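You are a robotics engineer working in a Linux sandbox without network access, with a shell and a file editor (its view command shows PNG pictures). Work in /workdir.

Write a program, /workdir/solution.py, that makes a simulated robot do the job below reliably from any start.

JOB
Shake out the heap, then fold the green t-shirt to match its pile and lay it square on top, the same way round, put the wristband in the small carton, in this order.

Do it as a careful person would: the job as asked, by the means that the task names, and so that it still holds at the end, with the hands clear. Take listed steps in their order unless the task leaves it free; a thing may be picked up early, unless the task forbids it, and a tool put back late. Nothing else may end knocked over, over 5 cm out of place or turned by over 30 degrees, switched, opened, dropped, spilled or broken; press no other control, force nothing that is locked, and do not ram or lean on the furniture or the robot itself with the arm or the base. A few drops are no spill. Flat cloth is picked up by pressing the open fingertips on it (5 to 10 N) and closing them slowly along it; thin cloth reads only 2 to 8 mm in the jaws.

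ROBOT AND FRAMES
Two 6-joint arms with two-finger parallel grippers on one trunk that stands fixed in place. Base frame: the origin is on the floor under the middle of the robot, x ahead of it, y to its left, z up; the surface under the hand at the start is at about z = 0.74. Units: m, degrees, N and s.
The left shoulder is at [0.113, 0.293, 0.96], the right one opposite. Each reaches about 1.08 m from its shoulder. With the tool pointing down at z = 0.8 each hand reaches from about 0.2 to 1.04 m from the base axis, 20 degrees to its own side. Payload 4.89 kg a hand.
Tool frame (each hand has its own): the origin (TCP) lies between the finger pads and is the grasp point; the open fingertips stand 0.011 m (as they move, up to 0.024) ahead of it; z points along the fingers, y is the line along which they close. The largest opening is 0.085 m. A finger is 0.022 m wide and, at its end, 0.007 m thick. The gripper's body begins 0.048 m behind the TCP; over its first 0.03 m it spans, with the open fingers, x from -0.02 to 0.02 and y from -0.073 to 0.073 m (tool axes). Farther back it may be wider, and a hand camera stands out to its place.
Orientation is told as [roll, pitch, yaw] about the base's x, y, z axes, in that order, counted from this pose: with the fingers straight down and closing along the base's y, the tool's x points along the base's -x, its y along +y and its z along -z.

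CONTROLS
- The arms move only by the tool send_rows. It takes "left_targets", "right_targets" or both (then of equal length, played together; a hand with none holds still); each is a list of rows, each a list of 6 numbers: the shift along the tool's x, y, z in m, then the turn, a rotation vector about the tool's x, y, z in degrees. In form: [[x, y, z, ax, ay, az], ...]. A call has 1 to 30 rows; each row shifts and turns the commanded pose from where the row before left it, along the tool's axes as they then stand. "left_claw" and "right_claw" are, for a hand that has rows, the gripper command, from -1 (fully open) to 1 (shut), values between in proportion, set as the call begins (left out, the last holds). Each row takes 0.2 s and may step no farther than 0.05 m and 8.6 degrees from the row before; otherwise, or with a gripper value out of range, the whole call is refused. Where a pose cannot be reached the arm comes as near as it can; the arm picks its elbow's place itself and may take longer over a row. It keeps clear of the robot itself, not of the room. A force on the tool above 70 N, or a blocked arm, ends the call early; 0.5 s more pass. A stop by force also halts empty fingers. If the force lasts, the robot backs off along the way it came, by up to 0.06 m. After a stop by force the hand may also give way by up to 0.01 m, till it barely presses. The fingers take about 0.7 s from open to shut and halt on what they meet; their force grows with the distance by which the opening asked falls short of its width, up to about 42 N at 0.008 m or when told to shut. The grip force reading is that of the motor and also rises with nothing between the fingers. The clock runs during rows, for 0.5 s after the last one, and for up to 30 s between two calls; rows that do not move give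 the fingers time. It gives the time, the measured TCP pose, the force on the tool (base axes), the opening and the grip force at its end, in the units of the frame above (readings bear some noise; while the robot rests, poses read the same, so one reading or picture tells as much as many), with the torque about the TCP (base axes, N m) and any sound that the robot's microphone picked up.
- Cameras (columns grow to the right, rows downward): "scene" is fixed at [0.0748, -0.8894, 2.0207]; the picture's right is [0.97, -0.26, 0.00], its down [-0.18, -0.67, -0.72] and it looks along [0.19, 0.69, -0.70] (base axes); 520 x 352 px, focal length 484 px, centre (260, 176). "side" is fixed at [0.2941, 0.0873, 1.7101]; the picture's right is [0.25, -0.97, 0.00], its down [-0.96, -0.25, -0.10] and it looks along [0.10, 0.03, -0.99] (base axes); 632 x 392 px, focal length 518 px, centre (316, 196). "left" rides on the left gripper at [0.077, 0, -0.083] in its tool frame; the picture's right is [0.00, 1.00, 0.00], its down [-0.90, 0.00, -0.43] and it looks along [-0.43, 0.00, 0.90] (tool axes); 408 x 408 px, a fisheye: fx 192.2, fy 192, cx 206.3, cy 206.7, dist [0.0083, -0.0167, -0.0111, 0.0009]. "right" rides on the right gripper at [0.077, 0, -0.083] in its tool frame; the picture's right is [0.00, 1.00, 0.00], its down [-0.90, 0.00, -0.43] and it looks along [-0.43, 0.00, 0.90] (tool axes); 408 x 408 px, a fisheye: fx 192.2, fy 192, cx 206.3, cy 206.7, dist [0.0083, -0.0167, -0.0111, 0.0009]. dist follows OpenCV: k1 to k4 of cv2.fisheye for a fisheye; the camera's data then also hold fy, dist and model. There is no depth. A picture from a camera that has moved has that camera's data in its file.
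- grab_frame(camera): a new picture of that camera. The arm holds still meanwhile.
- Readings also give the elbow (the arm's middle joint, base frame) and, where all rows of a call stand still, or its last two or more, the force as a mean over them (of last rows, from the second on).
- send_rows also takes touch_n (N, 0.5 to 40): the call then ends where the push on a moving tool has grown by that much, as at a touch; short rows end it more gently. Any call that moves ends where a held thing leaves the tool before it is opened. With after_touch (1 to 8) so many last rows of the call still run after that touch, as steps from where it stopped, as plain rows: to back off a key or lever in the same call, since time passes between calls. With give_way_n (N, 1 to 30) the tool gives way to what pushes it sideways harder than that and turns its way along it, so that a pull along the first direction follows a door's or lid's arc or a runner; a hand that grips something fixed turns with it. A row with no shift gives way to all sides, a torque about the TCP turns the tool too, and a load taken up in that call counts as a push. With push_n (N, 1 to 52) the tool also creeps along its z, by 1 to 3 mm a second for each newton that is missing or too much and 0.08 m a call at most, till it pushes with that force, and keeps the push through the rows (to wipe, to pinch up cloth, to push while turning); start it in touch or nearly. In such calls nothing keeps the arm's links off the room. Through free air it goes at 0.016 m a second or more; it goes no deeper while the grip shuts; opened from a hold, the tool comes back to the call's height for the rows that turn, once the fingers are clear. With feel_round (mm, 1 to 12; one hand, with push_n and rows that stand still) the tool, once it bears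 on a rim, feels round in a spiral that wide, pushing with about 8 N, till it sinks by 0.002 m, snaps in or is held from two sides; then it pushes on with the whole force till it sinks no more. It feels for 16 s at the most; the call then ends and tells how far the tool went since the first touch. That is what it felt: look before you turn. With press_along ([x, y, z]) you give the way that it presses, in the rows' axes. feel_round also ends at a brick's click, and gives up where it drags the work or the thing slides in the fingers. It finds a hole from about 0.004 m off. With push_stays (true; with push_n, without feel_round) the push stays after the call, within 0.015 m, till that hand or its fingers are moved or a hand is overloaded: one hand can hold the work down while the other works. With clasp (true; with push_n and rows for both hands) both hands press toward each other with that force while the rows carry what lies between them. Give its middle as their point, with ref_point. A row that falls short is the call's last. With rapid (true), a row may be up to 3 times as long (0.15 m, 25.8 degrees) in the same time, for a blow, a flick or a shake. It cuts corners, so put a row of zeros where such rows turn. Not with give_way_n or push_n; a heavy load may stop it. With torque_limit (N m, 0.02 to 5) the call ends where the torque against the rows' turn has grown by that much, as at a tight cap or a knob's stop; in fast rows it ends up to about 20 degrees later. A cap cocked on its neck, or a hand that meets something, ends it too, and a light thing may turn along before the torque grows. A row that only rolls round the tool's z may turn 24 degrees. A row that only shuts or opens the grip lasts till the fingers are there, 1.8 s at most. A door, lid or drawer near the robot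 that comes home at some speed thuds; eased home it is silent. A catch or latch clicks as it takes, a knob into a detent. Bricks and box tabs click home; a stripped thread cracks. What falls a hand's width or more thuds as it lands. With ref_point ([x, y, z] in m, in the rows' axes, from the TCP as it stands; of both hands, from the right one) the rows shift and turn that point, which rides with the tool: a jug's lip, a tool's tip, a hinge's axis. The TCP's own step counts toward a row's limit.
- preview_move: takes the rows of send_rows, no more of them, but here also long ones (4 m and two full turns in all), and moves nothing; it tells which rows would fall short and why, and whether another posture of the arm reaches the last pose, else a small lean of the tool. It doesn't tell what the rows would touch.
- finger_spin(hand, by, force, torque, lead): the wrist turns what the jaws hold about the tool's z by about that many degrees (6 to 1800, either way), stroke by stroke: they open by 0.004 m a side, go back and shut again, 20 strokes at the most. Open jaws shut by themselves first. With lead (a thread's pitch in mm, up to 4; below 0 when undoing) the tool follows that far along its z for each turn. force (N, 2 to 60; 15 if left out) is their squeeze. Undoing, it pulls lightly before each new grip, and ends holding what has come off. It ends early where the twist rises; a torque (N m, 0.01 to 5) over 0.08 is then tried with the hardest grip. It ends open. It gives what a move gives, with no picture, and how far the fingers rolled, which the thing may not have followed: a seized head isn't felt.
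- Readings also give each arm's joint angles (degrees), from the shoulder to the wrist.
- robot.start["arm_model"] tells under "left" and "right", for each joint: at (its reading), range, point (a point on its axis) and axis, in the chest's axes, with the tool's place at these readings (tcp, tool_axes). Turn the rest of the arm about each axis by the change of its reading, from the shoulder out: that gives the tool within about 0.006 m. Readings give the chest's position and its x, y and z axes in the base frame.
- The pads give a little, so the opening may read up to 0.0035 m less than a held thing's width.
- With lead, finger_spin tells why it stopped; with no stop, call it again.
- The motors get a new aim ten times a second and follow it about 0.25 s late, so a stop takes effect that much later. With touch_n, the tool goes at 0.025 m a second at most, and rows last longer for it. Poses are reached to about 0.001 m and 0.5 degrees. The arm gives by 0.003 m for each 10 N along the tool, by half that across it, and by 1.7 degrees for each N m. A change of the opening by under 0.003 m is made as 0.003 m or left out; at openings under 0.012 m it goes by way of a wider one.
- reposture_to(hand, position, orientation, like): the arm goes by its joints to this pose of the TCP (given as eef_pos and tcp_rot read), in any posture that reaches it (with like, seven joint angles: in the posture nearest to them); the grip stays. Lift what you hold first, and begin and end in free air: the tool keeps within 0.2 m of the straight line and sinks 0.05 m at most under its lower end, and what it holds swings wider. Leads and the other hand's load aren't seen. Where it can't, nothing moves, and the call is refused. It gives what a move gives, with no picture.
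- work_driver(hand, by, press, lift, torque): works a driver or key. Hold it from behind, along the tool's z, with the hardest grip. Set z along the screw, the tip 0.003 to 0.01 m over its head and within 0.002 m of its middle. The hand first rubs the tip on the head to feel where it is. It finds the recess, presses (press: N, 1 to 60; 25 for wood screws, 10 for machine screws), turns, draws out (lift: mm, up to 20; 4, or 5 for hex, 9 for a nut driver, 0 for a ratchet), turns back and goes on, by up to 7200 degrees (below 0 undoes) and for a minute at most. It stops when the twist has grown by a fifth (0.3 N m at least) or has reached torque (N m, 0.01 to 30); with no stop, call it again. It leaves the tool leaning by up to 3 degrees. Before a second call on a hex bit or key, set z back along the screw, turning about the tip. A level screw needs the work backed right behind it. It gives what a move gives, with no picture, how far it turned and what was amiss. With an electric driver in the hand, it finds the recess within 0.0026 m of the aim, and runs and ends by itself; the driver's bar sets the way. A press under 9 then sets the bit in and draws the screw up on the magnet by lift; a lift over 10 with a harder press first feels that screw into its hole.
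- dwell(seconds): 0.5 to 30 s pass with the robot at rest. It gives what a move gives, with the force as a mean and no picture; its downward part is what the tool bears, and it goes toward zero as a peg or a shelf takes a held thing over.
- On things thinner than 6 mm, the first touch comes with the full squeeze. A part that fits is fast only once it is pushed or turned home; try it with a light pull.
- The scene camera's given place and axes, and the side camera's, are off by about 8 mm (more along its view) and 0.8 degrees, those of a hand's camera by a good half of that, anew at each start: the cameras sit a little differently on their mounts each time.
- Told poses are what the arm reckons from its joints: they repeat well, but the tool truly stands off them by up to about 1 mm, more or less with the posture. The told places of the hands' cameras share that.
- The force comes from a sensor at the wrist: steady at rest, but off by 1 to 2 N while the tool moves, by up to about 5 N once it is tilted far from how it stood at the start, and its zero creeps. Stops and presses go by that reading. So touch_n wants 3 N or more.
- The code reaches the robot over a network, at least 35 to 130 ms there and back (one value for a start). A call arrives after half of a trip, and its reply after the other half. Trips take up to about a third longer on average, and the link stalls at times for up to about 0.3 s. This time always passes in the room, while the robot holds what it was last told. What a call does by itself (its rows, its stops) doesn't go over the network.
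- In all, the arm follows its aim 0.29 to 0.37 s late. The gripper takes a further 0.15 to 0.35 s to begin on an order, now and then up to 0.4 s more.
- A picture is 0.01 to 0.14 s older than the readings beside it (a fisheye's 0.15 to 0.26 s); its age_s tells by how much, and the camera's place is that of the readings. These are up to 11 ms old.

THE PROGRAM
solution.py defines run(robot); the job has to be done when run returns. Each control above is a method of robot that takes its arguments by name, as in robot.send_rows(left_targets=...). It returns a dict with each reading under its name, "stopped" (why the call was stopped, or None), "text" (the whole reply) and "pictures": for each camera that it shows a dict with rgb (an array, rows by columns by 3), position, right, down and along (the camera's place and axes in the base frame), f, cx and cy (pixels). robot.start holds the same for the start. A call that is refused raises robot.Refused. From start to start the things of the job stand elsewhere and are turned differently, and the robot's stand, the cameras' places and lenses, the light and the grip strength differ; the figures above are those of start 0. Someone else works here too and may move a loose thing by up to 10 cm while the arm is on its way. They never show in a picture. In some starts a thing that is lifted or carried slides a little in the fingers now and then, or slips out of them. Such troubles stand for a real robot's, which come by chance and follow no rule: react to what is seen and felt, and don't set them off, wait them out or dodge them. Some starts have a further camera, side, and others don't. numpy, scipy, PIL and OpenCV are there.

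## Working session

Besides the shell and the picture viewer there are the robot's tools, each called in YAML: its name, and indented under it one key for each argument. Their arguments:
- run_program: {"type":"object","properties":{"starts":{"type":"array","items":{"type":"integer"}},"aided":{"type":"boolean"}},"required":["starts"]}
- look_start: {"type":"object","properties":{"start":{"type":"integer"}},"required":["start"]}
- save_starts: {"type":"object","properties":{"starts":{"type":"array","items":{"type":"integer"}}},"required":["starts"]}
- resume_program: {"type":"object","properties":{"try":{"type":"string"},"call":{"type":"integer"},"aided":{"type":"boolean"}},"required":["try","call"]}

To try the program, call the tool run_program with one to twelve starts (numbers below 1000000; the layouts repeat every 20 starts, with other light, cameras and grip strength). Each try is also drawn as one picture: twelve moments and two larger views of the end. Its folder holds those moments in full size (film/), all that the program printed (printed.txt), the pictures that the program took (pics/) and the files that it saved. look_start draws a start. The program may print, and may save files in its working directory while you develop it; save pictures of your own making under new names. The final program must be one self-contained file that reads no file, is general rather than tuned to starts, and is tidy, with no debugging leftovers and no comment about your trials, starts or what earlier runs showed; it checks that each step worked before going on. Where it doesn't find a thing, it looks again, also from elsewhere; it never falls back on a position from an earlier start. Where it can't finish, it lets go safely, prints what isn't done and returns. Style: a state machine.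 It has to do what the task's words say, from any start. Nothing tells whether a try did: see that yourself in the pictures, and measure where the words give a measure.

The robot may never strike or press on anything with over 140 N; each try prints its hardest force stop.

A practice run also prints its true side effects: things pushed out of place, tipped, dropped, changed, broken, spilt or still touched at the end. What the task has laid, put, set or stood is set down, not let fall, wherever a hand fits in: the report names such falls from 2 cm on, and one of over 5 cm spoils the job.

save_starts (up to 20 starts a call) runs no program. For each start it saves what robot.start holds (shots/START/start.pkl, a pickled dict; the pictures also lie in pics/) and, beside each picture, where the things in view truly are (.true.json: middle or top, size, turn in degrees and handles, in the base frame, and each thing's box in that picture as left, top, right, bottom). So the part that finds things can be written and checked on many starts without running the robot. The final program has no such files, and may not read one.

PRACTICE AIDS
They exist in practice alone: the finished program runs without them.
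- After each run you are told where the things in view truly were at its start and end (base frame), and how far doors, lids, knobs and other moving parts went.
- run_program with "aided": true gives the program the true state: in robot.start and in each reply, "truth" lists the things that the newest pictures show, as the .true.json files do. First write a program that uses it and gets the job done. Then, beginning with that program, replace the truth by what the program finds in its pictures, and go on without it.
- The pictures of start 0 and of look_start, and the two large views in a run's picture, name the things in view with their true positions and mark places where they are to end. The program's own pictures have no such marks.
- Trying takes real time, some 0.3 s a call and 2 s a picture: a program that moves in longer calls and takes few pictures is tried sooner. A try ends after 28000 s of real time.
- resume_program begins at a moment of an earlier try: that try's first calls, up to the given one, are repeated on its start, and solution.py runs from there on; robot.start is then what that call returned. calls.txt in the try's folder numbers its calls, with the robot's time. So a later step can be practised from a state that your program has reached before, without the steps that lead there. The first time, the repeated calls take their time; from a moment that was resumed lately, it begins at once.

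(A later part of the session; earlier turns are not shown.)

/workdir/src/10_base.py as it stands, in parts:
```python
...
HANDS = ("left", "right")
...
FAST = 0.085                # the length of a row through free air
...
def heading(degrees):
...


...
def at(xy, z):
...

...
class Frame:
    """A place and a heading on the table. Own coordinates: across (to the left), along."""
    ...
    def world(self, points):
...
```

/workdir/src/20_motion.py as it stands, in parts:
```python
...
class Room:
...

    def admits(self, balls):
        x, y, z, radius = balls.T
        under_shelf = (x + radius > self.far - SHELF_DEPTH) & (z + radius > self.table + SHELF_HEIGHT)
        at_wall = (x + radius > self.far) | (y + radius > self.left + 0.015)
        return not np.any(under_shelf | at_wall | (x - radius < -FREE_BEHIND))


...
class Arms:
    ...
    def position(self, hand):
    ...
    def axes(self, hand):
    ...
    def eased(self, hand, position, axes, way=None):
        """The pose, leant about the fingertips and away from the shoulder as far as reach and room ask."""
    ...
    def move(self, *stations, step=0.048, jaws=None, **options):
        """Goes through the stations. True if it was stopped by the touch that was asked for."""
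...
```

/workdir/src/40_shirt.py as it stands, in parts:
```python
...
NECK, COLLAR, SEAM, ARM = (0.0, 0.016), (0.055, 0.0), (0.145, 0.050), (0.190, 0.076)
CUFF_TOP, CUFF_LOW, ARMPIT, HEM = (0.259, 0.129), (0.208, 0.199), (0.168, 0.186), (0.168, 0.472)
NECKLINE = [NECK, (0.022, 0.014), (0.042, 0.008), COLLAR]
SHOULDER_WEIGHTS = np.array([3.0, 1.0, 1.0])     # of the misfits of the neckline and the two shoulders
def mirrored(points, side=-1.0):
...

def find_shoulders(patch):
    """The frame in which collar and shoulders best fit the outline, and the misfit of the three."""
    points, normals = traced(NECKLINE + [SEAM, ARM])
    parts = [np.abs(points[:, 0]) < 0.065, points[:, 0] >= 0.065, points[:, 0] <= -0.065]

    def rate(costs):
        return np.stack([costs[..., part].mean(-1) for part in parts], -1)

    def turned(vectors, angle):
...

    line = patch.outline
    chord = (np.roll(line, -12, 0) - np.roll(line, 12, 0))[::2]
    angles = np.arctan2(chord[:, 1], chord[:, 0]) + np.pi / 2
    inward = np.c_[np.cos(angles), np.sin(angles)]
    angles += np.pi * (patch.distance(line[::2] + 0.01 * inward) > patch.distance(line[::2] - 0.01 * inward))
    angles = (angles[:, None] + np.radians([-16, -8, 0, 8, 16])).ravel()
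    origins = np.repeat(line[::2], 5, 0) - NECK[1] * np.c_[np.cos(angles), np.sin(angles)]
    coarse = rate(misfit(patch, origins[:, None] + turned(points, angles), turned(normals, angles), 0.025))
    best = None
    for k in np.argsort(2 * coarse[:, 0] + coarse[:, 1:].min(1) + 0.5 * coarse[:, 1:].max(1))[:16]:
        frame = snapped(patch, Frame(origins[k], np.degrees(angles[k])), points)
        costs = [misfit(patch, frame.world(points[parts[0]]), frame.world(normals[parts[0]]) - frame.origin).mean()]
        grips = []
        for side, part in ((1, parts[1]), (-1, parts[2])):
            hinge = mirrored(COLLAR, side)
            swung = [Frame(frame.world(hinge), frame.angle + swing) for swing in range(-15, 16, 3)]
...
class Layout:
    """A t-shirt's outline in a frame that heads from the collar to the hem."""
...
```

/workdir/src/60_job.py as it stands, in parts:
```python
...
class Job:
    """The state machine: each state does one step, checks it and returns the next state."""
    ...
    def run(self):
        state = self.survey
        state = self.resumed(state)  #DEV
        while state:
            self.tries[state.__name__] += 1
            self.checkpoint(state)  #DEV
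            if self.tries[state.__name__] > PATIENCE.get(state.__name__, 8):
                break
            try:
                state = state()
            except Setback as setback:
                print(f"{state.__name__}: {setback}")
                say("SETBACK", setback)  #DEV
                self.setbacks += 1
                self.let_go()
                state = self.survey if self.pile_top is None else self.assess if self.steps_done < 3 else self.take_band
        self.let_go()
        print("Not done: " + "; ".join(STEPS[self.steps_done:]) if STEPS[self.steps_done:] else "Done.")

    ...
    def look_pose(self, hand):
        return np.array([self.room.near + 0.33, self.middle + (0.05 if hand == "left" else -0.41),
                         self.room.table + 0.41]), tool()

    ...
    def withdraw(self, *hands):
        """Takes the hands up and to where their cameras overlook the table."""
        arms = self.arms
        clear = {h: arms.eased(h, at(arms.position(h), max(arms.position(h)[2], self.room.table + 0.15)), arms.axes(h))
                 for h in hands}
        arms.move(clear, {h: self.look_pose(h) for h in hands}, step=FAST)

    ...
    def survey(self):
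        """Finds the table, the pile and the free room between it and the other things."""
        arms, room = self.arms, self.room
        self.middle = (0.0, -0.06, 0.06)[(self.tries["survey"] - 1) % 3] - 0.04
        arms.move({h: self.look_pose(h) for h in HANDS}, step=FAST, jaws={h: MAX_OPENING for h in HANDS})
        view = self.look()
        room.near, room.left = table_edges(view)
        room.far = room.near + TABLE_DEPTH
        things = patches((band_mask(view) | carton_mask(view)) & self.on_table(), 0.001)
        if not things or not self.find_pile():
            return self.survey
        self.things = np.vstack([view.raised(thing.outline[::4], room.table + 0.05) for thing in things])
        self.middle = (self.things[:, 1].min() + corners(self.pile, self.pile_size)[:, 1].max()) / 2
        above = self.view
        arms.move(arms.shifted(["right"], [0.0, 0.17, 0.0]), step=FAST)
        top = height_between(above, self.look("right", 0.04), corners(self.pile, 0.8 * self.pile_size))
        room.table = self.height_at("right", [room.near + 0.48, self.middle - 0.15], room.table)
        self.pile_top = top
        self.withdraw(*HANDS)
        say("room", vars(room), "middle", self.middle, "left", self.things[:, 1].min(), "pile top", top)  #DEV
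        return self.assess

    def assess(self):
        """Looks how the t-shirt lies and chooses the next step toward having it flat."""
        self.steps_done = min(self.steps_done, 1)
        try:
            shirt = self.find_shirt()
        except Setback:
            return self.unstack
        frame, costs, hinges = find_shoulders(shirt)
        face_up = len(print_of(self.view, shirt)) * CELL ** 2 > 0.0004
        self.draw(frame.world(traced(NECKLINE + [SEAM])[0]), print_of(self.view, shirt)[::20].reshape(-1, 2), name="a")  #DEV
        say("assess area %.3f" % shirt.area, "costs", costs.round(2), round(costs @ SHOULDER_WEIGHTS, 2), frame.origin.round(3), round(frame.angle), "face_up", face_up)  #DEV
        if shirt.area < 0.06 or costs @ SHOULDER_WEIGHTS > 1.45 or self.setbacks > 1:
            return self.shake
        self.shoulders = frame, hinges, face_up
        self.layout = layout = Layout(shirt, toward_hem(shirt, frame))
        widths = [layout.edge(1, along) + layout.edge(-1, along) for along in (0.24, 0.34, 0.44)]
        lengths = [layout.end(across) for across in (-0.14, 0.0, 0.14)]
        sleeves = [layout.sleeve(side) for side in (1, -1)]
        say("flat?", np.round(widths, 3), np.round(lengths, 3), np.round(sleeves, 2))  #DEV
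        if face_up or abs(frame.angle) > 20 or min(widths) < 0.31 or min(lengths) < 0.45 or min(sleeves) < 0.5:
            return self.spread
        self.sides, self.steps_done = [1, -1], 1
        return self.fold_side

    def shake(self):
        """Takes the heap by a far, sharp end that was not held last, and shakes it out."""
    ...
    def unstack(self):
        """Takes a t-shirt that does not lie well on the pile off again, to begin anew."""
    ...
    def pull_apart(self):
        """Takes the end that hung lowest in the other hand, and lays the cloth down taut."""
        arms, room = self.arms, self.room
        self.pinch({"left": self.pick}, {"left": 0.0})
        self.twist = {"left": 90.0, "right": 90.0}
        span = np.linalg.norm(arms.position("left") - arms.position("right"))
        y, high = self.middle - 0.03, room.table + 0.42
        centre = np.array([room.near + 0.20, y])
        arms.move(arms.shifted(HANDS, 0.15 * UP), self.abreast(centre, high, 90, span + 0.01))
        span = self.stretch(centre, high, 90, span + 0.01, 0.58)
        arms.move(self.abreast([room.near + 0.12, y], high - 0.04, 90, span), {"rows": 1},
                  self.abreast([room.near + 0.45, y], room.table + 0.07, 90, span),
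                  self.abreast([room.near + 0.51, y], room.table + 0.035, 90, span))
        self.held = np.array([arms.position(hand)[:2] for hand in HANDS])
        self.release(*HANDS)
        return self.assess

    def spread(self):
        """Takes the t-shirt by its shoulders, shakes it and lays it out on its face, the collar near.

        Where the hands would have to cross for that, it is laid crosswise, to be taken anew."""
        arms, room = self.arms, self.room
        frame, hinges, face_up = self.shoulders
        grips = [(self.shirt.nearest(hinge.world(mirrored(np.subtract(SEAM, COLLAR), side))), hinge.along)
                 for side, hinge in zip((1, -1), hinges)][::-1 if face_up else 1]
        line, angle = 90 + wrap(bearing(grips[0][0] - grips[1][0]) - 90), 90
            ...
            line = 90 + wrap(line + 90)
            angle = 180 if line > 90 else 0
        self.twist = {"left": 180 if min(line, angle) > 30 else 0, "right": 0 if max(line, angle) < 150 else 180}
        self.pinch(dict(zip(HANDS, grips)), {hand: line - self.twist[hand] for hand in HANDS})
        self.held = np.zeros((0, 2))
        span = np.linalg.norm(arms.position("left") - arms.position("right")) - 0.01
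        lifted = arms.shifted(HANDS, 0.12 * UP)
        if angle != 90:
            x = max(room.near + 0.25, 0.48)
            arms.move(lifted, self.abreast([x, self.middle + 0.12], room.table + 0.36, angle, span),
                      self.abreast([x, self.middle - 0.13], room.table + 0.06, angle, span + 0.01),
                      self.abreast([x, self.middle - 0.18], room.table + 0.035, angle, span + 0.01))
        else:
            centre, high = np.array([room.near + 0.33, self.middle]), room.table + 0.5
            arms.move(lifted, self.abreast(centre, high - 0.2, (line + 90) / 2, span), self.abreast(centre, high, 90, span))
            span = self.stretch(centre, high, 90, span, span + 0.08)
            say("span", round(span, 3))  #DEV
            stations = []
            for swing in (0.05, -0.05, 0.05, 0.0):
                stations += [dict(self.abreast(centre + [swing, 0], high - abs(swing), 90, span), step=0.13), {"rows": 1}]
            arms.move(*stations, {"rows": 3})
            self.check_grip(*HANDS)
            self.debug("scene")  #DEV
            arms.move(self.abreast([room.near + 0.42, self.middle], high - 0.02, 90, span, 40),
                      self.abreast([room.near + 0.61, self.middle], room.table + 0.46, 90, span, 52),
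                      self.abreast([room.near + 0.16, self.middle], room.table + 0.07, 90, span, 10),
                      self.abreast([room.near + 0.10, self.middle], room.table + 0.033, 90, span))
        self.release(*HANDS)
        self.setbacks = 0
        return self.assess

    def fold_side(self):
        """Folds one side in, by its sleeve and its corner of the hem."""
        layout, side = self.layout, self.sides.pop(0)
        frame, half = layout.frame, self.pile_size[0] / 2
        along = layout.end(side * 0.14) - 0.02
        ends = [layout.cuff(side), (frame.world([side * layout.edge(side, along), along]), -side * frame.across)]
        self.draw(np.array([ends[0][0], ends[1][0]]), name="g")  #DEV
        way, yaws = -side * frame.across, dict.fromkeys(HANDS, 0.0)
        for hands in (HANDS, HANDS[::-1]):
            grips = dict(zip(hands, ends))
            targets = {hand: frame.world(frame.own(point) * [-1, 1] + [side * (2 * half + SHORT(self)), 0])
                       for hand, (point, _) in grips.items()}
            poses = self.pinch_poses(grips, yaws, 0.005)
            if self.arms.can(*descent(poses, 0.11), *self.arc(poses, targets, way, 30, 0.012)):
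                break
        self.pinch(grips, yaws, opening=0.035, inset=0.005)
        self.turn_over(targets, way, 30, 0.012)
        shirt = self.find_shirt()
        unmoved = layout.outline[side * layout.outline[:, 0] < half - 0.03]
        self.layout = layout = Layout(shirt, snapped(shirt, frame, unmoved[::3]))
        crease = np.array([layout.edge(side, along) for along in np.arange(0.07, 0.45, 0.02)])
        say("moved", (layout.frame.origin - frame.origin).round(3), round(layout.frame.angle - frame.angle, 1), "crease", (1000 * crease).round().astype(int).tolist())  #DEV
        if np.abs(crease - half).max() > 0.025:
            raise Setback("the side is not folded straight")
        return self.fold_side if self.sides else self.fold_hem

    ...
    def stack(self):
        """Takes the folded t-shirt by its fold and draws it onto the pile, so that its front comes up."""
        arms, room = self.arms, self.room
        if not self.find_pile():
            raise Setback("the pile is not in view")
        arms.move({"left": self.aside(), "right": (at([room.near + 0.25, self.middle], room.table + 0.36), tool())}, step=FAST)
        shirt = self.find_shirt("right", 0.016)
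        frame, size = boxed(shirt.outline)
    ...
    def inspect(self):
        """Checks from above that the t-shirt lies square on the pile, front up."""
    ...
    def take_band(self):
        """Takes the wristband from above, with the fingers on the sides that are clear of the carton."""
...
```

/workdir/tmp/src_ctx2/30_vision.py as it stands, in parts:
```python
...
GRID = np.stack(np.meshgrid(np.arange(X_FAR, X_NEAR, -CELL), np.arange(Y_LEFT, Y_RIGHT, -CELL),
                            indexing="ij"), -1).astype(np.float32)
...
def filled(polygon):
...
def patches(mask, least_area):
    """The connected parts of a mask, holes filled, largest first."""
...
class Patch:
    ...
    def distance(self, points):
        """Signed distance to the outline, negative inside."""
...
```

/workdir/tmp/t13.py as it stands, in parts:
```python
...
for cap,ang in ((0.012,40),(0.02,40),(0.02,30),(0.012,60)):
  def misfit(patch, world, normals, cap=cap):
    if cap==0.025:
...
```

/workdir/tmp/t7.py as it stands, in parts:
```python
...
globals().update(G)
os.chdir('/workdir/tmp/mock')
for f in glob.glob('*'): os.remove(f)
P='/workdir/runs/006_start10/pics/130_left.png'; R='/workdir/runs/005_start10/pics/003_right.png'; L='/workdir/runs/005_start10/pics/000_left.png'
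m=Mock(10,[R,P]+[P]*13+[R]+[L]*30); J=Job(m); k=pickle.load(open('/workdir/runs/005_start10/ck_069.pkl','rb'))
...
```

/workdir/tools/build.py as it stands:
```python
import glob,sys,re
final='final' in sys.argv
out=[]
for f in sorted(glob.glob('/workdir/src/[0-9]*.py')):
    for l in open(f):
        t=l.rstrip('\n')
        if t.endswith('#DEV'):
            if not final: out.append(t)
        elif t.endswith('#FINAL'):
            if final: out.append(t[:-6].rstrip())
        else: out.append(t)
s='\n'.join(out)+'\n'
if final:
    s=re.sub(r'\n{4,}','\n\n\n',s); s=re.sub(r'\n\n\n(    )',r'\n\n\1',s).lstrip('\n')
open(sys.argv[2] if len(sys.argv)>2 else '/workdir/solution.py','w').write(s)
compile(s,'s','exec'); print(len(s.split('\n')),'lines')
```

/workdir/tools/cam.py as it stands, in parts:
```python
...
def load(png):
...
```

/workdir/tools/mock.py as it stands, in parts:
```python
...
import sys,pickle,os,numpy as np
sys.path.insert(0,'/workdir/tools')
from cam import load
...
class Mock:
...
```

```bash
cd /workdir && python - <<'E'
p='src/40_shirt.py'; s=open(p).read()
old=s[s.index("def misfit("):s.index("def find_shoulders")]
new='''def misfit(patch, world, normals, gap=0.02, angle=30.0):
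    """0 for a point that lies on the outline and faces its way, 1 for one that is off by gap or by angle."""
    slope = [patch.distance(world + 0.004 * d) - patch.distance(world - 0.004 * d)
             for d in (normals[..., ::-1] * [-1, 1], normals)]
    return np.minimum(np.abs(patch.distance(world)) / gap + np.abs(np.degrees(np.arctan2(*slope))) / angle, 1.0)


'''
s=s.replace(old,new).replace("turned(normals, angles), 0.025))","turned(normals, angles), 0.04, 60.0))")
open(p,'w').write(s)
p='src/60_job.py'; s=open(p).read()
s=s.replace("costs @ SHOULDER_WEIGHTS > 1.45","costs @ SHOULDER_WEIGHTS > 2.42"); open(p,'w').write(s)
E
sed -i '/^for cap,ang/,$d' tmp/t13.py; time python tmp/t13.py 005; python tools/build.py
cat > tmp/t14.py <<'E'
# kinematic dry run of the folding, stacking and band states over extreme layouts
import sys,os,glob,json; sys.path.insert(0,'/workdir/tools')
from mock import *
globals().update(G)
os.chdir('/workdir/tmp/mock')
def poly(fr,half): return patches(filled(fr.world(np.vstack([half,mirrored(half)[::-1]]))),0)[0]
class V: 
    colour=np.zeros(GRID.shape[:2]+(3,))
def trial(near,mid,pile,yaw,ang=0,dy=0):
    for f in glob.glob('*'): os.remove(f)
    m=Mock(10,[]); m.grab_frame=lambda camera: dict(pictures={camera:None}); J=Job(m); J.draw=lambda *a,**k:None; J.arms.truth=None
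    J.room.near,J.room.far,J.room.left=near,near+0.8,mid+0.59; J.middle=mid
    J.pile,J.pile_size,J.pile_top=Frame(pile,yaw),np.array([0.209,0.233]),0.781
    J.arms.move({h:J.look_pose(h) for h in HANDS},step=FAST)
    fr=Frame((near+0.03,mid+dy),ang); half=np.array(NECKLINE+[SEAM,ARM,CUFF_TOP,CUFF_LOW,ARMPIT,HEM]); strip=np.array(NECKLINE+[(0.105,0.028),(0.105,0.472)])
    flat=poly(fr,half); one=patches(filled(fr.world(np.vstack([strip,mirrored(half)[::-1]]))),0)[0]
    seq=[one,poly(fr,strip),poly(fr,strip),poly(fr,np.array([(0.105,0),(0.105,0.235)]))]
    J.find_shirt=lambda *a: seq.pop(0); J.find_pile=lambda: True
    J.layout=Layout(flat,fr); J.sides=[1,-1]; st=J.fold_side
    try:
        while st.__name__!='inspect': name=st.__name__; st=st()
        res='ok'
    except Setback as e: res=f'{name} {J.sides}: {e}'
    print(near,mid,pile,yaw,ang,res,[l for l in open('log.txt').read().split('\n') if l.startswith('lean')])
for a in [(0.23,-0.045,(0.41,-0.46),7),(0.18,-0.04,(0.365,-0.44),-5),(0.18,-0.04,(0.365,-0.44),10),(0.23,-0.01,(0.44,-0.42),26),(0.23,-0.04,(0.445,-0.455),-8),(0.285,-0.04,(0.475,-0.46),0),(0.285,0.055,(0.475,-0.35),0),(0.285,0.055,(0.475,-0.35),0,5),(0.285,-0.04,(0.475,-0.46),0,-5)]: trial(*a)
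E
python tmp/t14.py; python -c "
import pickle
for k,v in pickle.load(open('tmp/piles.pkl','rb')).items(): print(k,v)" | cut -c1-200
```

```text
base +1.24(5/48) +1.35(5/51) +1.45(5/54) +1.45(7/84) +1.53(0/64) +1.61(7/78) +1.63(15/78) +1.69(15/60) +1.71(5/42) +1.71(10/70) +1.71(11/32) +1.73(10/42) +1.81(6/44) +1.83(6/32) +1.99(10/58) +2.20(6/26) +2.22(0/52) +2.22(11/95) +2.27(15/66) +2.29(3/45) +2.34(11/26) +2.40(0/45) -2.53(15/41) -2.60(1/55) -2.63(10/26) +2.66(3/27) -2.67(7/56) -2.69(5/26) -2.72(1/40) -2.76(0/27)
1136 lines
0.23 -0.045 (0.41, -0.46) 7 0 ok ['lean 5']
0.18 -0.04 (0.365, -0.44) -5 0 fold_hem []: the right arm would meet the room at [ 0.3  -0.21  0.96] []
0.18 -0.04 (0.365, -0.44) 10 0 fold_hem []: the right arm would meet the room at [ 0.3  -0.21  0.96] []
0.23 -0.01 (0.44, -0.42) 26 0 ok ['lean 5']
0.23 -0.04 (0.445, -0.455) -8 0 ok ['lean 5']
0.285 -0.04 (0.475, -0.46) 0 0 ok ['lean 5']
0.285 0.055 (0.475, -0.35) 0 0 ok ['lean 5']
0.285 0.055 (0.475, -0.35) 0 5 ok ['lean 5']
0.285 -0.04 (0.475, -0.46) 0 -5 ok ['lean 5']
0 (array([ 0.44595358, -0.42809275]), -6.7463836669921875)
1 (array([ 0.42438549, -0.42103279]), 13.736489295959473)
2 (array([ 0.47975883, -0.43254566]), 8.019864082336426)
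3 (array([ 0.39327276, -0.41801417]), -0.7250213623046875)
4 (array([ 0.41754025, -0.41685984]), 0.7649962306022644)
6 (array([ 0.41524526, -0.43976438]), 5.750876426696777)
7 (array([ 0.44943923, -0.40568206]), 27.203073501586914)
8 (array([ 0.41538242, -0.45277351]), -1.04705810546875)
12 (array([ 0.42072535, -0.41902876]), 0.03642392158508301)
13 (array([ 0.44539911, -0.31594661]), -5.118247985839844)
14 (array([ 0.43033099, -0.40453744]), -9.328094482421875)
16 (array([ 0.43209687, -0.41039222]), 15.956331253051758)
18 (array([ 0.42120922, -0.41548795]), 2.777616262435913)
19 (array([ 0.43896082, -0.46393257]), -3.5010147094726562)
real	0m6.107s
user	0m6.227s
sys	0m0.197s
```

```bash
cd /workdir && python - <<'E'
p='src/20_motion.py'; s=open(p).read()
s=s.replace('''    def admits(self, balls):''','''    @property
    def front(self):
        """Where the part of the table begins that the hands can work on."""
        return max(self.near, 0.24)

    def admits(self, balls):''')
open(p,'w').write(s)
p='src/60_job.py'; s=open(p).read()
a=s.index("    def spread(self):"); b=s.index("    def fold_side(self):")
s=s[:a]+s[a:b].replace("max(room.near + 0.25, 0.48)","room.front + 0.25").replace("room.near + 0.61","room.front + 0.60").replace("room.near","room.front")+s[b:]
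s=s.replace("[room.near + 0.12, y]","[room.front + 0.11, y]").replace("[room.near + 0.20, y]","[room.front + 0.20, y]").replace("[room.near + 0.45, y]","[room.front + 0.44, y]").replace("[room.near + 0.51, y]","[room.front + 0.50, y]")
s=s.replace("at([room.near + 0.25, self.middle], room.table + 0.36)","at([room.front + 0.25, self.middle], room.table + 0.36)")
s=s.replace('''        clear = {h: arms.eased(h, at(arms.position(h), max(arms.position(h)[2], self.room.table + 0.15)), arms.axes(h))
                 for h in hands}
        arms.move(clear, {h: self.look_pose(h) for h in hands}, step=FAST)''','''        clear = [{h: arms.eased(h, np.maximum(arms.position(h), least), arms.axes(h)) for h in hands}
                 for least in ([0.0, -1.0, self.room.table + 0.12], [0.4, -1.0, self.room.table + 0.2])]
        arms.move(*clear, {h: self.look_pose(h) for h in hands}, step=FAST)''')
s=s.replace("np.array([self.room.near + 0.33, self.middle + (0.05","np.array([self.room.front + 0.32, self.middle + (0.05")
open(p,'w').write(s)
E
sed -i 's/fr=Frame((near+0.03,mid+dy),ang)/fr=Frame((J.room.front+0.03,mid+dy),ang)/' tmp/t14.py; python tools/build.py; python tmp/t14.py; cat tmp/t5.py
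```

```text
1141 lines
0.23 -0.045 (0.41, -0.46) 7 0 ok ['lean 5']
0.18 -0.04 (0.365, -0.44) -5 0 ok ['lean 5']
0.18 -0.04 (0.365, -0.44) 10 0 ok ['lean 15']
0.23 -0.01 (0.44, -0.42) 26 0 ok ['lean 5']
0.23 -0.04 (0.445, -0.455) -8 0 ok ['lean 5']
0.285 -0.04 (0.475, -0.46) 0 0 ok ['lean 5']
0.285 0.055 (0.475, -0.35) 0 0 ok ['lean 5']
0.285 0.055 (0.475, -0.35) 0 5 ok ['lean 5']
0.285 -0.04 (0.475, -0.46) 0 -5 ok ['lean 5']
import sys,os,glob; sys.path.insert(0,'/workdir/tools')
from mock import *
globals().update(G)
os.chdir('/workdir/tmp/mock')
class Sh:
    def nearest(s,p): return p
for lay,near,mid in ((12,0.24,-0.034),(5,0.18,-0.04),(13,0.285,0.07),(2,0.285,-0.03)):
  for var in (0,2):
    out=[]
    for ang in range(-180,180,30):
        m=Mock(lay,[]); J=Job(m); J.layout=var; J.middle=mid; J.room.near=near; J.room.far=near+0.8; J.room.left=0.545+(0.1 if lay==13 else 0)
        J.withdraw(*HANDS); f=Frame(np.array([near+0.3,mid])-0.13*heading(ang),ang)
        J.shirt=Sh(); J.shoulders=f,[Frame(f.world(mirrored(COLLAR,s)),ang) for s in (1,-1)],False
        try: J.spread(); out.append('ok')
        except Setback as e: out.append(f'{ang}:{e}')
    print(lay,var,out)
```

```bash
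cd /workdir && cat > tmp/t15.py <<'E'
import sys,os,glob; sys.path.insert(0,'/workdir/tools')
from mock import *
globals().update(G)
os.chdir('/workdir/tmp/mock')
class Sh:
    def nearest(s,p): return p
def job(near,mid):
    m=Mock(10,[]); m.grab_frame=lambda camera: dict(pictures={camera:None}); J=Job(m); J.draw=lambda *a,**k:None; J.arms.truth=None
    J.room.near,J.room.far,J.room.left=near,near+0.8,0.545+(0.1 if mid>0.04 else 0); J.middle=mid
    J.pile,J.pile_size,J.pile_top=Frame((near+0.19,mid-0.41),0),np.array([0.209,0.233]),0.781; J.things=np.array([[near+0.1,mid+0.3]])
    J.arms.move({h:J.look_pose(h) for h in HANDS},step=FAST); return J
for near,mid in ((0.23,-0.034),(0.18,-0.04),(0.285,0.07),(0.285,-0.03)):
    out=[]
    for ang in range(-180,180,30):
        J=job(near,mid); f=Frame(np.array([J.room.front+0.3,mid])-0.13*heading(ang),ang)
        J.shirt=Sh(); J.shoulders=f,[Frame(f.world(mirrored(COLLAR,s)),ang) for s in (1,-1)],False
        try: J.spread(); out.append('ok')
        except Setback as e: out.append(f'{ang}:{e}')
    for L in (0.45,0.58):
        J=job(near,mid); J.shirt=patches(filled(np.array([near+0.25,mid])+np.array([[0,0.1],[0.1,0],[0,-0.15],[-0.1,0]])),0)[0]
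        J.find_shirt=lambda: patches(filled(np.array([near+0.47,mid-0.41])+np.array([[0,0],[0.05,0.2],[0.03,L],[-0.05,0.2]])),0)[0]
        try: J.shake()(); out.append('OK')
        except Setback as e: out.append(f'{L}:{e}')
    J=job(near,mid); J.find_shirt=lambda: patches(filled(np.array([near+0.47,mid-0.41])+np.array([[0,0],[0.05,0.2],[0.03,0.3],[-0.05,0.2]])),0)[0]
    J.arms.holds=lambda h: True
    try: J.unstack(); out.append('UN')
    except Setback as e: out.append(f'un:{e}')
    print(near,mid,out)
P='/workdir/runs/005_start10/pics/'
m=Mock(10,[P+'002_left.png',P+'003_right.png','/workdir/runs/010_start10/pics/134_right.png',P+'012_left.png','/workdir/runs/010_start10/pics/159_right.png']+['/workdir/runs/007_start10/pics/159_left.png']*12); J=Job(m); open('log.txt','w'); st=J.survey(); print(st(),J.inspect()); J.tries['take_band']=1; J.arms.holds=lambda h: True; print(J.take_band()()); print(open('log.txt').read())
E
python tmp/t15.py | cut -c1-400
```

```text
0.23 -0.034 ['ok', 'ok', 'ok', 'ok', 'ok', 'ok', 'ok', 'ok', 'ok', 'ok', 'ok', 'ok', 'OK', 'OK', 'UN']
0.18 -0.04 ['ok', 'ok', 'ok', '-90:the left arm would meet the room at [0.75 0.15 1.21]', '-60:the left arm would meet the room at [0.75 0.15 1.21]', '-30:the left arm would meet the room at [0.75 0.15 1.21]', '0:the left arm would meet the room at [0.75 0.15 1.21]', '30:the left arm would meet the room at [0.75 0.15 1.21]', '60:the left arm would meet the room at [0.75 0.15 1.21]', '90:the left a
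0.285 0.07 ['ok', 'ok', 'ok', 'ok', 'ok', 'ok', 'ok', 'ok', 'ok', 'ok', 'ok', 'ok', 'OK', 'OK', 'UN']
0.285 -0.03 ['ok', 'ok', 'ok', 'ok', 'ok', 'ok', 'ok', 'ok', 'ok', 'ok', 'ok', 'ok', 'OK', 'OK', 'UN']
<bound method Job.shake of <Job object at 0x7f421647a350>> <bound method Job.take_band of <Job object at 0x7f421647a350>>
<bound method Job.take_band of <Job object at 0x7f421647a350>>
    #1 t1.6 r0 l [0.56, 0.07, 1.15] [0, 0, 0] w85.0 F[0, 0, 0] r [0.56, -0.39, 1.15] [0, 0, 0] w85.0 F[0, 0, 0]  
pile [ 0.407 -0.464] 6.3 [0.207 0.233] []
    #4 t2.6 r0 r [0.56, -0.22, 1.15] [0, 0, 0] w85.0 F[0, 0, 0]  
    #6 t4.2 r0 r [0.712, -0.196, 0.793] [0, 0, 0] w0.0 F[0, 0, 0]  
    #7 t9.0 r0 r [0.712, -0.196, 0.764] [0, 0, 0] w0.0 F[0, 0, 0] touch 
    #8 t11.2 r0 l [0.56, 0.004, 1.15] [0, 0, 0] w85.0 F[0, 0, 0] r [0.56, -0.456, 1.15] [0, 0, 0] w0.0 F[0, 0, 0]  
room {'table': np.float64(0.7399285714285715), 'near': 0.23199999332427979, 'far': 1.0319999933242798, 'left': 0.5419999957084656} middle -0.045870667908856605 left 0.2561083931134194 pile top 0.784
assess area 0.028 costs [0.41 0.9  0.93] 3.05 [ 0.402 -0.068] 40 face_up False
beyond l f r n [0.015 0.006 0.003 0.014] print 1077 [ 0.002 -0.027] []
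    #11 t12.6 r0 l [0.512, 0.284, 1.1] [0, 0, 0] w85.0 F[0, 0, 0]  
carton [0.499 0.362] [0.119 0.101] 29 []
wristband [0.316 0.302] [0.052 0.059] 9 []
    #14 t14.0 r1 l [0.316, 0.302, 0.87] [0, 0, 0] w85.0 F[0, 0, 0]  
wristband [0.316 0.302] [0.052 0.059] 9 []
    #16 t15.0 r1 l [0.316, 0.302, 0.82] [0, 0, 0] w85.0 F[0, 0, 0]  
    #17 t17.6 r1 l [0.316, 0.302, 0.77] [0, 0, 0] w85.0 F[0, 0, 0]  
    #18 t18.4 r1 l [0.316, 0.302, 0.77] [0, 0, 0] w4.0 F[0, 0, 0]  
    #19 t19.6 r1 l [0.316, 0.302, 0.87] [0, 0, 0] w4.0 F[0, 0, 0]  
    #20 t21.4 r1 l [0.57, 0.361, 0.94] [0, 0, 0] w4.0 F[0, 0, 0]  
carton [0.499 0.362] [0.119 0.101] 29 []
    #22 t22.8 r1 l [0.5, 0.361, 0.855] [0, 0, 29] w4.0 F[0, 0, 0]  
    #23 t27.0 r1 l [0.5, 0.361, 0.766] [0, 0, 29] w4.0 F[0, 0, 0]  
    #24 t27.8 r1 l [0.5, 0.361, 0.766] [0, 0, 29] w16.0 F[0, 0, 0]  
    #25 t29.0 r1 l [0.5, 0.361, 0.906] [0, 0, 29] w16.0 F[0, 0, 0]  
    #26 t30.2 r1 l [0.512, 0.284, 1.1] [0, 0, 0] w85.0 F[0, 0, 0]  
carton [0.499 0.362] [0.119 0.101] 29 []
wristband [0.316 0.302] [0.052 0.059] 9 []
```

```bash
cd /workdir && python - <<'E'
p='src/60_job.py'; s=open(p).read()
s=s.replace("np.array([room.front + 0.33, self.middle]), room.table + 0.5","np.array([room.near + 0.33, self.middle]), room.table + 0.5").replace("[room.front + 0.42, self.middle], high - 0.02, 90, span, 40","[room.near + 0.44, self.middle], high - 0.02, 90, span, 45").replace("[room.front + 0.60, self.middle], room.table + 0.46, 90, span, 52","[room.front + 0.60, self.middle], room.table + 0.46, 90, span, 56")
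s=s.replace("(0.0, -0.06, 0.06)[(self.tries[\"survey\"] - 1) % 3] - 0.04","(-0.04, 0.03, -0.1)[(self.tries[\"survey\"] - 1) % 3]")
open(p,'w').write(s)
E
python tools/build.py; python tmp/t15.py | cut -c1-400 | head -4
```

```text
1141 lines
0.23 -0.034 ['ok', 'ok', 'ok', 'ok', 'ok', 'ok', 'ok', 'ok', 'ok', 'ok', 'ok', 'ok', 'OK', 'OK', 'UN']
0.18 -0.04 ['ok', 'ok', 'ok', 'ok', 'ok', 'ok', 'ok', 'ok', 'ok', 'ok', 'ok', 'ok', 'OK', 'OK', 'UN']
0.285 0.07 ['ok', 'ok', 'ok', 'ok', 'ok', 'ok', 'ok', 'ok', 'ok', 'ok', 'ok', 'ok', 'OK', 'OK', 'UN']
0.285 -0.03 ['ok', 'ok', 'ok', 'ok', 'ok', 'ok', 'ok', 'ok', 'ok', 'ok', 'ok', 'ok', 'OK', 'OK', 'UN']
```

run_program:
  starts: [0,1,2,3,4,5,7,8,9,12,13,17]
  aided: true

```text
start 0: the program ran to its end; ended at 230 s after 100 calls; force stops 0; side effects: none; picture: runs/011_start0/film.png
truly, at the start (base frame, m): green t-shirt middle [0.455, -0.018, 0.777], its own corners (two of the hem, then the upper outer ends) [[0.443, 0.05, 0.742], [0.473, 0.005, 0.742], [0.465, -0.129, 0.741], [0.392, -0.004, 0.745]], the middle of its top edge [0.448, -0.052, 0.797], 16% lying open; wristband middle [0.353, 0.311, 0.765], turned -90.0 degrees; band carton top [0.466, 0.366, 0.744], turned -90.0 degrees; small carton middle [0.466, 0.366, 0.765], turned -90.0 degrees
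truly, at the end (base frame, m): green t-shirt middle [0.667, -0.017, 0.747], its own corners (two of the hem, then the upper outer ends) [[0.555, -0.188, 0.742], [0.724, -0.299, 0.745], [0.594, 0.028, 0.752], [0.524, 0.178, 0.753]], the middle of its top edge [0.788, 0.182, 0.748], 60% lying open; wristband middle [0.353, 0.311, 0.765], turned -90.0 degrees; band carton top [0.466, 0.366, 0.744], turned -90.0 degrees; folded green t-shirt middle [0.445, -0.455, 0.771], turned -98.0 degrees; folded green t-shirt middle [0.455, -0.459, 0.75], turned -101.0 degrees
Not done: shaking out the heap; folding the t-shirt; laying it on its pile; putting the wristband in the carton

start 1: the program ran to its end; ended at 286 s after 131 calls; force stops 0; side effects: none; picture: runs/011_start1/film.png
truly, at the start (base frame, m): green t-shirt middle [0.455, -0.018, 0.777], its own corners (two of the hem, then the upper outer ends) [[0.443, 0.05, 0.742], [0.473, 0.005, 0.742], [0.465, -0.129, 0.741], [0.392, -0.004, 0.745]], the middle of its top edge [0.448, -0.052, 0.797], 16% lying open; wristband middle [0.364, 0.278, 0.765], turned -113.0 degrees; band carton top [0.516, 0.341, 0.744], turned -110.0 degrees; small carton middle [0.516, 0.341, 0.765], turned -110.0 degrees
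truly, at the end (base frame, m): green t-shirt middle [0.489, -0.042, 0.745], its own corners (two of the hem, then the upper outer ends) [[0.731, 0.11, 0.742], [0.729, -0.219, 0.75], [0.388, -0.283, 0.755], [0.396, 0.174, 0.749]], the middle of its top edge [0.36, -0.036, 0.751], 87% lying open; wristband middle [0.364, 0.278, 0.765], turned -113.0 degrees; band carton top [0.516, 0.341, 0.744], turned -110.0 degrees; folded green t-shirt middle [0.425, -0.429, 0.771], turned -75.0 degrees; folded green t-shirt middle [0.435, -0.417, 0.75], turned -78.0 degrees
stack: the t-shirt is not folded square
Not done: shaking out the heap; folding the t-shirt; laying it on its pile; putting the wristband in the carton

start 2: the program ran to its end; ended at 358 s after 213 calls; force stops 0; side effects: none; picture: runs/011_start2/film.png
truly, at the start (base frame, m): green t-shirt middle [0.505, -0.018, 0.777], its own corners (two of the hem, then the upper outer ends) [[0.493, 0.05, 0.742], [0.523, 0.006, 0.742], [0.515, -0.129, 0.741], [0.442, -0.004, 0.745]], the middle of its top edge [0.498, -0.052, 0.797], 16% lying open; wristband middle [0.443, 0.319, 0.765], turned -102.0 degrees; band carton top [0.557, 0.324, 0.744], turned -104.0 degrees; small carton middle [0.557, 0.324, 0.765], turned -104.0 degrees
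truly, at the end (base frame, m): green t-shirt middle [0.483, -0.457, 0.792], its own corners (two of the hem, then the upper outer ends) [[0.544, -0.404, 0.79], [0.564, -0.557, 0.762], [0.55, -0.455, 0.785], [0.509, -0.395, 0.798]], the middle of its top edge [0.617, -0.457, 0.746], 30% lying open; wristband middle [0.897, 0.314, 0.765], turned -61.0 degrees; band carton top [0.557, 0.324, 0.744], turned -104.0 degrees; small carton middle [0.557, 0.324, 0.765], turned -104.0 degrees; folded green t-shirt middle [0.475, -0.448, 0.771], turned -82.0 degrees; folded green t-shirt middle [0.487, -0.436, 0.75], turned -84.0 degrees
put_band: the left hand can't reach [0.97 0.32 0.94]
put_band: the left hand can't reach [0.95 0.31 0.94]
put_band: the left hand can't reach [0.96 0.32 0.94]
put_band: the left hand can't reach [0.96 0.32 0.94]
put_band: the left hand can't reach [0.95 0.31 0.94]
take_band: it slipped out of the fingers
put_band: the left hand can't reach [0.95 0.31 0.94]
put_band: the left hand can't reach [0.95 0.31 0.94]
Not done: putting the wristband in the carton

start 3: the program ran to its end; ended at 328 s after 206 calls; force stops 0; side effects: none; picture: runs/011_start3/film.png
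truly, at the start (base frame, m): green t-shirt middle [0.475, -0.042, 0.777], its own corners (two of the hem, then the upper outer ends) [[0.487, -0.11, 0.742], [0.457, -0.065, 0.742], [0.465, 0.069, 0.741], [0.538, -0.056, 0.745]], the middle of its top edge [0.482, -0.008, 0.797], 16% lying open; wristband middle [0.331, 0.339, 0.765], turned -94.0 degrees; band carton top [0.493, 0.296, 0.744], turned -70.0 degrees; small carton middle [0.493, 0.296, 0.765], turned -70.0 degrees
truly, at the end (base frame, m): green t-shirt middle [0.385, -0.444, 0.794], its own corners (two of the hem, then the upper outer ends) [[0.471, -0.355, 0.787], [0.476, -0.512, 0.783], [0.434, -0.41, 0.79], [0.433, -0.474, 0.796]], the middle of its top edge [0.515, -0.466, 0.773], 29% lying open; wristband middle [0.821, 0.332, 0.765], turned -64.0 degrees; band carton top [0.493, 0.296, 0.744], turned -70.0 degrees; folded green t-shirt middle [0.387, -0.434, 0.771], turned -89.0 degrees; folded green t-shirt middle [0.396, -0.43, 0.75], turned -92.0 degrees
put_band: the left hand can't reach [0.99 0.35 0.94]
put_band: the left hand can't reach [0.97 0.34 0.94]
put_band: the left hand can't reach [0.96 0.33 0.94]
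put_band: the left hand can't reach [0.98 0.34 0.94]
take_band: it slipped out of the fingers
put_band: the left hand can't reach [0.98 0.33 0.94]
put_band: the left hand can't reach [0.96 0.34 0.94]
put_band: the left hand can't reach [0.97 0.34 0.94]
Not done: putting the wristband in the carton

start 4: the program ran to its end; ended at 281 s after 126 calls; force stops 0; side effects: none; picture: runs/011_start4/film.png
truly, at the start (base frame, m): green t-shirt middle [0.455, -0.018, 0.777], its own corners (two of the hem, then the upper outer ends) [[0.443, 0.05, 0.742], [0.473, 0.005, 0.742], [0.465, -0.129, 0.741], [0.392, -0.004, 0.745]], the middle of its top edge [0.448, -0.052, 0.797], 16% lying open; wristband middle [0.363, 0.336, 0.765], turned -88.0 degrees; band carton top [0.49, 0.327, 0.744], turned -83.0 degrees; small carton middle [0.49, 0.327, 0.765], turned -83.0 degrees
truly, at the end (base frame, m): green t-shirt middle [0.637, -0.241, 0.756], its own corners (two of the hem, then the upper outer ends) [[0.626, -0.087, 0.767], [0.608, -0.092, 0.744], [0.537, -0.122, 0.741], [0.67, -0.415, 0.765]], the middle of its top edge [0.614, -0.331, 0.746], 36% lying open; wristband middle [0.363, 0.336, 0.765], turned -88.0 degrees; band carton top [0.49, 0.327, 0.744], turned -83.0 degrees; folded green t-shirt middle [0.402, -0.443, 0.771], turned -90.0 degrees; folded green t-shirt middle [0.411, -0.441, 0.75], turned -93.0 degrees
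Not done: shaking out the heap; folding the t-shirt; laying it on its pile; putting the wristband in the carton

start 5: the program ran to its end; ended at 268 s after 116 calls; force stops 0; side effects: none; picture: runs/011_start5/film.png
truly, at the start (base frame, m): green t-shirt middle [0.405, -0.018, 0.777], its own corners (two of the hem, then the upper outer ends) [[0.393, 0.05, 0.742], [0.423, 0.005, 0.742], [0.415, -0.129, 0.741], [0.342, -0.004, 0.745]], the middle of its top edge [0.398, -0.052, 0.797], 16% lying open; wristband middle [0.314, 0.281, 0.765], turned -94.0 degrees; band carton top [0.472, 0.359, 0.744], turned -110.0 degrees; small carton middle [0.472, 0.359, 0.765], turned -110.0 degrees
truly, at the end (base frame, m): green t-shirt middle [0.469, -0.065, 0.747], its own corners (two of the hem, then the upper outer ends) [[0.659, 0.086, 0.741], [0.729, -0.195, 0.754], [0.406, -0.266, 0.746], [0.279, 0.07, 0.747]], the middle of its top edge [0.377, -0.08, 0.76], 75% lying open; wristband middle [0.314, 0.281, 0.765], turned -94.0 degrees; band carton top [0.472, 0.359, 0.744], turned -110.0 degrees; folded green t-shirt middle [0.363, -0.447, 0.771], turned -83.0 degrees; folded green t-shirt middle [0.375, -0.437, 0.75], turned -86.0 degrees
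Not done: shaking out the heap; folding the t-shirt; laying it on its pile; putting the wristband in the carton

start 7: the program ran to its end; ended at 179 s after 87 calls; force stops 0; side effects: none; picture: runs/011_start7/film.png
truly, at the start (base frame, m): green t-shirt middle [0.474, -0.02, 0.775], its own corners (two of the hem, then the upper outer ends) [[0.393, -0.015, 0.742], [0.469, 0.003, 0.741], [0.491, -0.118, 0.741], [0.413, 0.053, 0.743]], the middle of its top edge [0.565, -0.073, 0.741], 17% lying open; wristband middle [0.341, 0.287, 0.765], turned -93.0 degrees; band carton top [0.465, 0.31, 0.744], turned -95.0 degrees; small carton middle [0.465, 0.31, 0.765], turned -95.0 degrees
truly, at the end (base frame, m): green t-shirt middle [0.438, -0.405, 0.785], its own corners (two of the hem, then the upper outer ends) [[0.456, -0.267, 0.749], [0.547, -0.471, 0.786], [0.491, -0.387, 0.788], [0.479, -0.256, 0.749]], the middle of its top edge [0.585, -0.384, 0.783], 37% lying open; wristband middle [0.341, 0.287, 0.765], turned -93.0 degrees; band carton top [0.465, 0.31, 0.744], turned -95.0 degrees; folded green t-shirt middle [0.457, -0.407, 0.771], turned -59.0 degrees; folded green t-shirt middle [0.459, -0.402, 0.75], turned -62.0 degrees
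shake: stopped in row 10 (right hand): the held thing left the tool; the commanded pose is now the measured one
Not done: laying it on its pile; putting the wristband in the carton

start 8: the program ran to its end; ended at 443 s after 229 calls; force stops 0; side effects: none; picture: runs/011_start8/film.png
truly, at the start (base frame, m): green t-shirt middle [0.455, -0.018, 0.777], its own corners (two of the hem, then the upper outer ends) [[0.443, 0.05, 0.742], [0.473, 0.005, 0.742], [0.465, -0.129, 0.741], [0.392, -0.004, 0.745]], the middle of its top edge [0.448, -0.052, 0.797], 16% lying open; wristband middle [0.342, 0.277, 0.765], turned -105.0 degrees; band carton top [0.484, 0.363, 0.744], turned -71.0 degrees; small carton middle [0.484, 0.363, 0.765], turned -71.0 degrees
truly, at the end (base frame, m): green t-shirt middle [0.395, -0.459, 0.793], its own corners (two of the hem, then the upper outer ends) [[0.478, -0.399, 0.794], [0.457, -0.528, 0.791], [0.447, -0.441, 0.787], [0.462, -0.485, 0.796]], the middle of its top edge [0.53, -0.493, 0.767], 32% lying open; wristband middle [0.81, 0.351, 0.765], turned -105.0 degrees; band carton top [0.484, 0.363, 0.744], turned -71.0 degrees; folded green t-shirt middle [0.403, -0.455, 0.771], turned -93.0 degrees; folded green t-shirt middle [0.412, -0.455, 0.75], turned -96.0 degrees
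take_band: it slipped out of the fingers
put_band: the left hand can't reach [0.98 0.34 0.94]
take_band: the wristband is not in view
put_band: the left hand can't reach [0.98 0.34 0.94]
put_band: stopped in row 4 (left hand): the held thing left the tool; the commanded pose is now the measured one
put_band: the left hand can't reach [0.98 0.35 0.94]
put_band: the left hand can't reach [0.98 0.36 0.94]
put_band: the left hand can't reach [0.99 0.34 0.94]
Not done: putting the wristband in the carton

start 9: the program ran to its end; ended at 339 s after 149 calls; force stops 0; side effects: none; picture: runs/011_start9/film.png
truly, at the start (base frame, m): green t-shirt middle [0.474, -0.02, 0.775], its own corners (two of the hem, then the upper outer ends) [[0.393, -0.015, 0.742], [0.469, 0.003, 0.741], [0.491, -0.118, 0.741], [0.413, 0.053, 0.743]], the middle of its top edge [0.565, -0.073, 0.741], 17% lying open; wristband middle [0.358, 0.327, 0.765], turned -85.0 degrees; band carton top [0.456, 0.303, 0.744], turned -86.0 degrees; small carton middle [0.456, 0.303, 0.765], turned -86.0 degrees
truly, at the end (base frame, m): green t-shirt middle [0.424, -0.45, 0.788], its own corners (two of the hem, then the upper outer ends) [[0.508, -0.404, 0.793], [0.463, -0.58, 0.756], [0.482, -0.428, 0.796], [0.465, -0.495, 0.8]], the middle of its top edge [0.552, -0.497, 0.783], 30% lying open; wristband middle [0.358, 0.327, 0.765], turned -85.0 degrees; band carton top [0.456, 0.303, 0.744], turned -86.0 degrees; folded green t-shirt middle [0.474, -0.454, 0.771], turned -100.0 degrees; folded green t-shirt middle [0.477, -0.455, 0.75], turned -103.0 degrees
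Not done: laying it on its pile; putting the wristband in the carton

start 12: the program ran to its end; ended at 199 s after 82 calls; force stops 0; side effects: none; picture: runs/011_start12/film.png
truly, at the start (base frame, m): green t-shirt middle [0.475, -0.042, 0.777], its own corners (two of the hem, then the upper outer ends) [[0.487, -0.11, 0.742], [0.457, -0.065, 0.742], [0.465, 0.069, 0.741], [0.538, -0.056, 0.745]], the middle of its top edge [0.482, -0.008, 0.797], 16% lying open; wristband middle [0.349, 0.336, 0.765], turned -121.0 degrees; band carton top [0.512, 0.328, 0.744], turned -77.0 degrees; small carton middle [0.512, 0.328, 0.765], turned -77.0 degrees
truly, at the end (base frame, m): green t-shirt middle [0.477, -0.048, 0.745], its own corners (two of the hem, then the upper outer ends) [[0.734, 0.119, 0.747], [0.714, -0.209, 0.751], [0.365, -0.303, 0.743], [0.381, 0.213, 0.744]], the middle of its top edge [0.286, -0.041, 0.742], 92% lying open; wristband middle [0.349, 0.336, 0.765], turned -121.0 degrees; band carton top [0.512, 0.328, 0.744], turned -77.0 degrees; folded green t-shirt middle [0.414, -0.441, 0.771], turned -88.0 degrees; folded green t-shirt middle [0.423, -0.435, 0.75], turned -90.0 degrees
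Not done: shaking out the heap; folding the t-shirt; laying it on its pile; putting the wristband in the carton

start 13: the program ran to its end; ended at 172 s after 82 calls; force stops 0; side effects: none; picture: runs/011_start13/film.png
truly, at the start (base frame, m): green t-shirt middle [0.505, 0.082, 0.777], its own corners (two of the hem, then the upper outer ends) [[0.493, 0.15, 0.742], [0.523, 0.105, 0.742], [0.515, -0.029, 0.741], [0.442, 0.096, 0.745]], the middle of its top edge [0.498, 0.048, 0.797], 16% lying open; wristband middle [0.38, 0.408, 0.765], turned -78.0 degrees; band carton top [0.533, 0.443, 0.744], turned -75.0 degrees; small carton middle [0.533, 0.443, 0.765], turned -75.0 degrees
truly, at the end (base frame, m): green t-shirt middle [0.451, -0.341, 0.794], its own corners (two of the hem, then the upper outer ends) [[0.547, -0.313, 0.798], [0.558, -0.441, 0.79], [0.486, -0.305, 0.793], [0.481, -0.382, 0.799]], the middle of its top edge [0.569, -0.367, 0.783], 27% lying open; wristband middle [0.38, 0.408, 0.765], turned -78.0 degrees; band carton top [0.533, 0.443, 0.744], turned -75.0 degrees; folded green t-shirt middle [0.49, -0.342, 0.771], turned -96.0 degrees; folded green t-shirt middle [0.497, -0.344, 0.75], turned -98.0 degrees
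Not done: laying it on its pile; putting the wristband in the carton

start 17: the program ran to its end; ended at 198 s after 85 calls; force stops 0; side effects: none; picture: runs/011_start17/film.png
truly, at the start (base frame, m): green t-shirt middle [0.406, -0.04, 0.775], its own corners (two of the hem, then the upper outer ends) [[0.487, -0.045, 0.742], [0.411, -0.063, 0.741], [0.389, 0.058, 0.741], [0.467, -0.113, 0.743]], the middle of its top edge [0.315, 0.013, 0.741], 17% lying open; wristband middle [0.319, 0.274, 0.765], turned -84.0 degrees; band carton top [0.432, 0.293, 0.744], turned -81.0 degrees; small carton middle [0.432, 0.293, 0.765], turned -81.0 degrees
truly, at the end (base frame, m): green t-shirt middle [0.502, -0.139, 0.75], its own corners (two of the hem, then the upper outer ends) [[0.408, -0.075, 0.742], [0.569, 0.004, 0.742], [0.716, -0.22, 0.763], [0.28, -0.2, 0.741]], the middle of its top edge [0.504, -0.193, 0.746], 49% lying open; wristband middle [0.319, 0.274, 0.765], turned -84.0 degrees; band carton top [0.432, 0.293, 0.744], turned -81.0 degrees; folded green t-shirt middle [0.35, -0.429, 0.771], turned -87.0 degrees
Not done: shaking out the heap; folding the t-shirt; laying it on its pile; putting the wristband in the carton
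```

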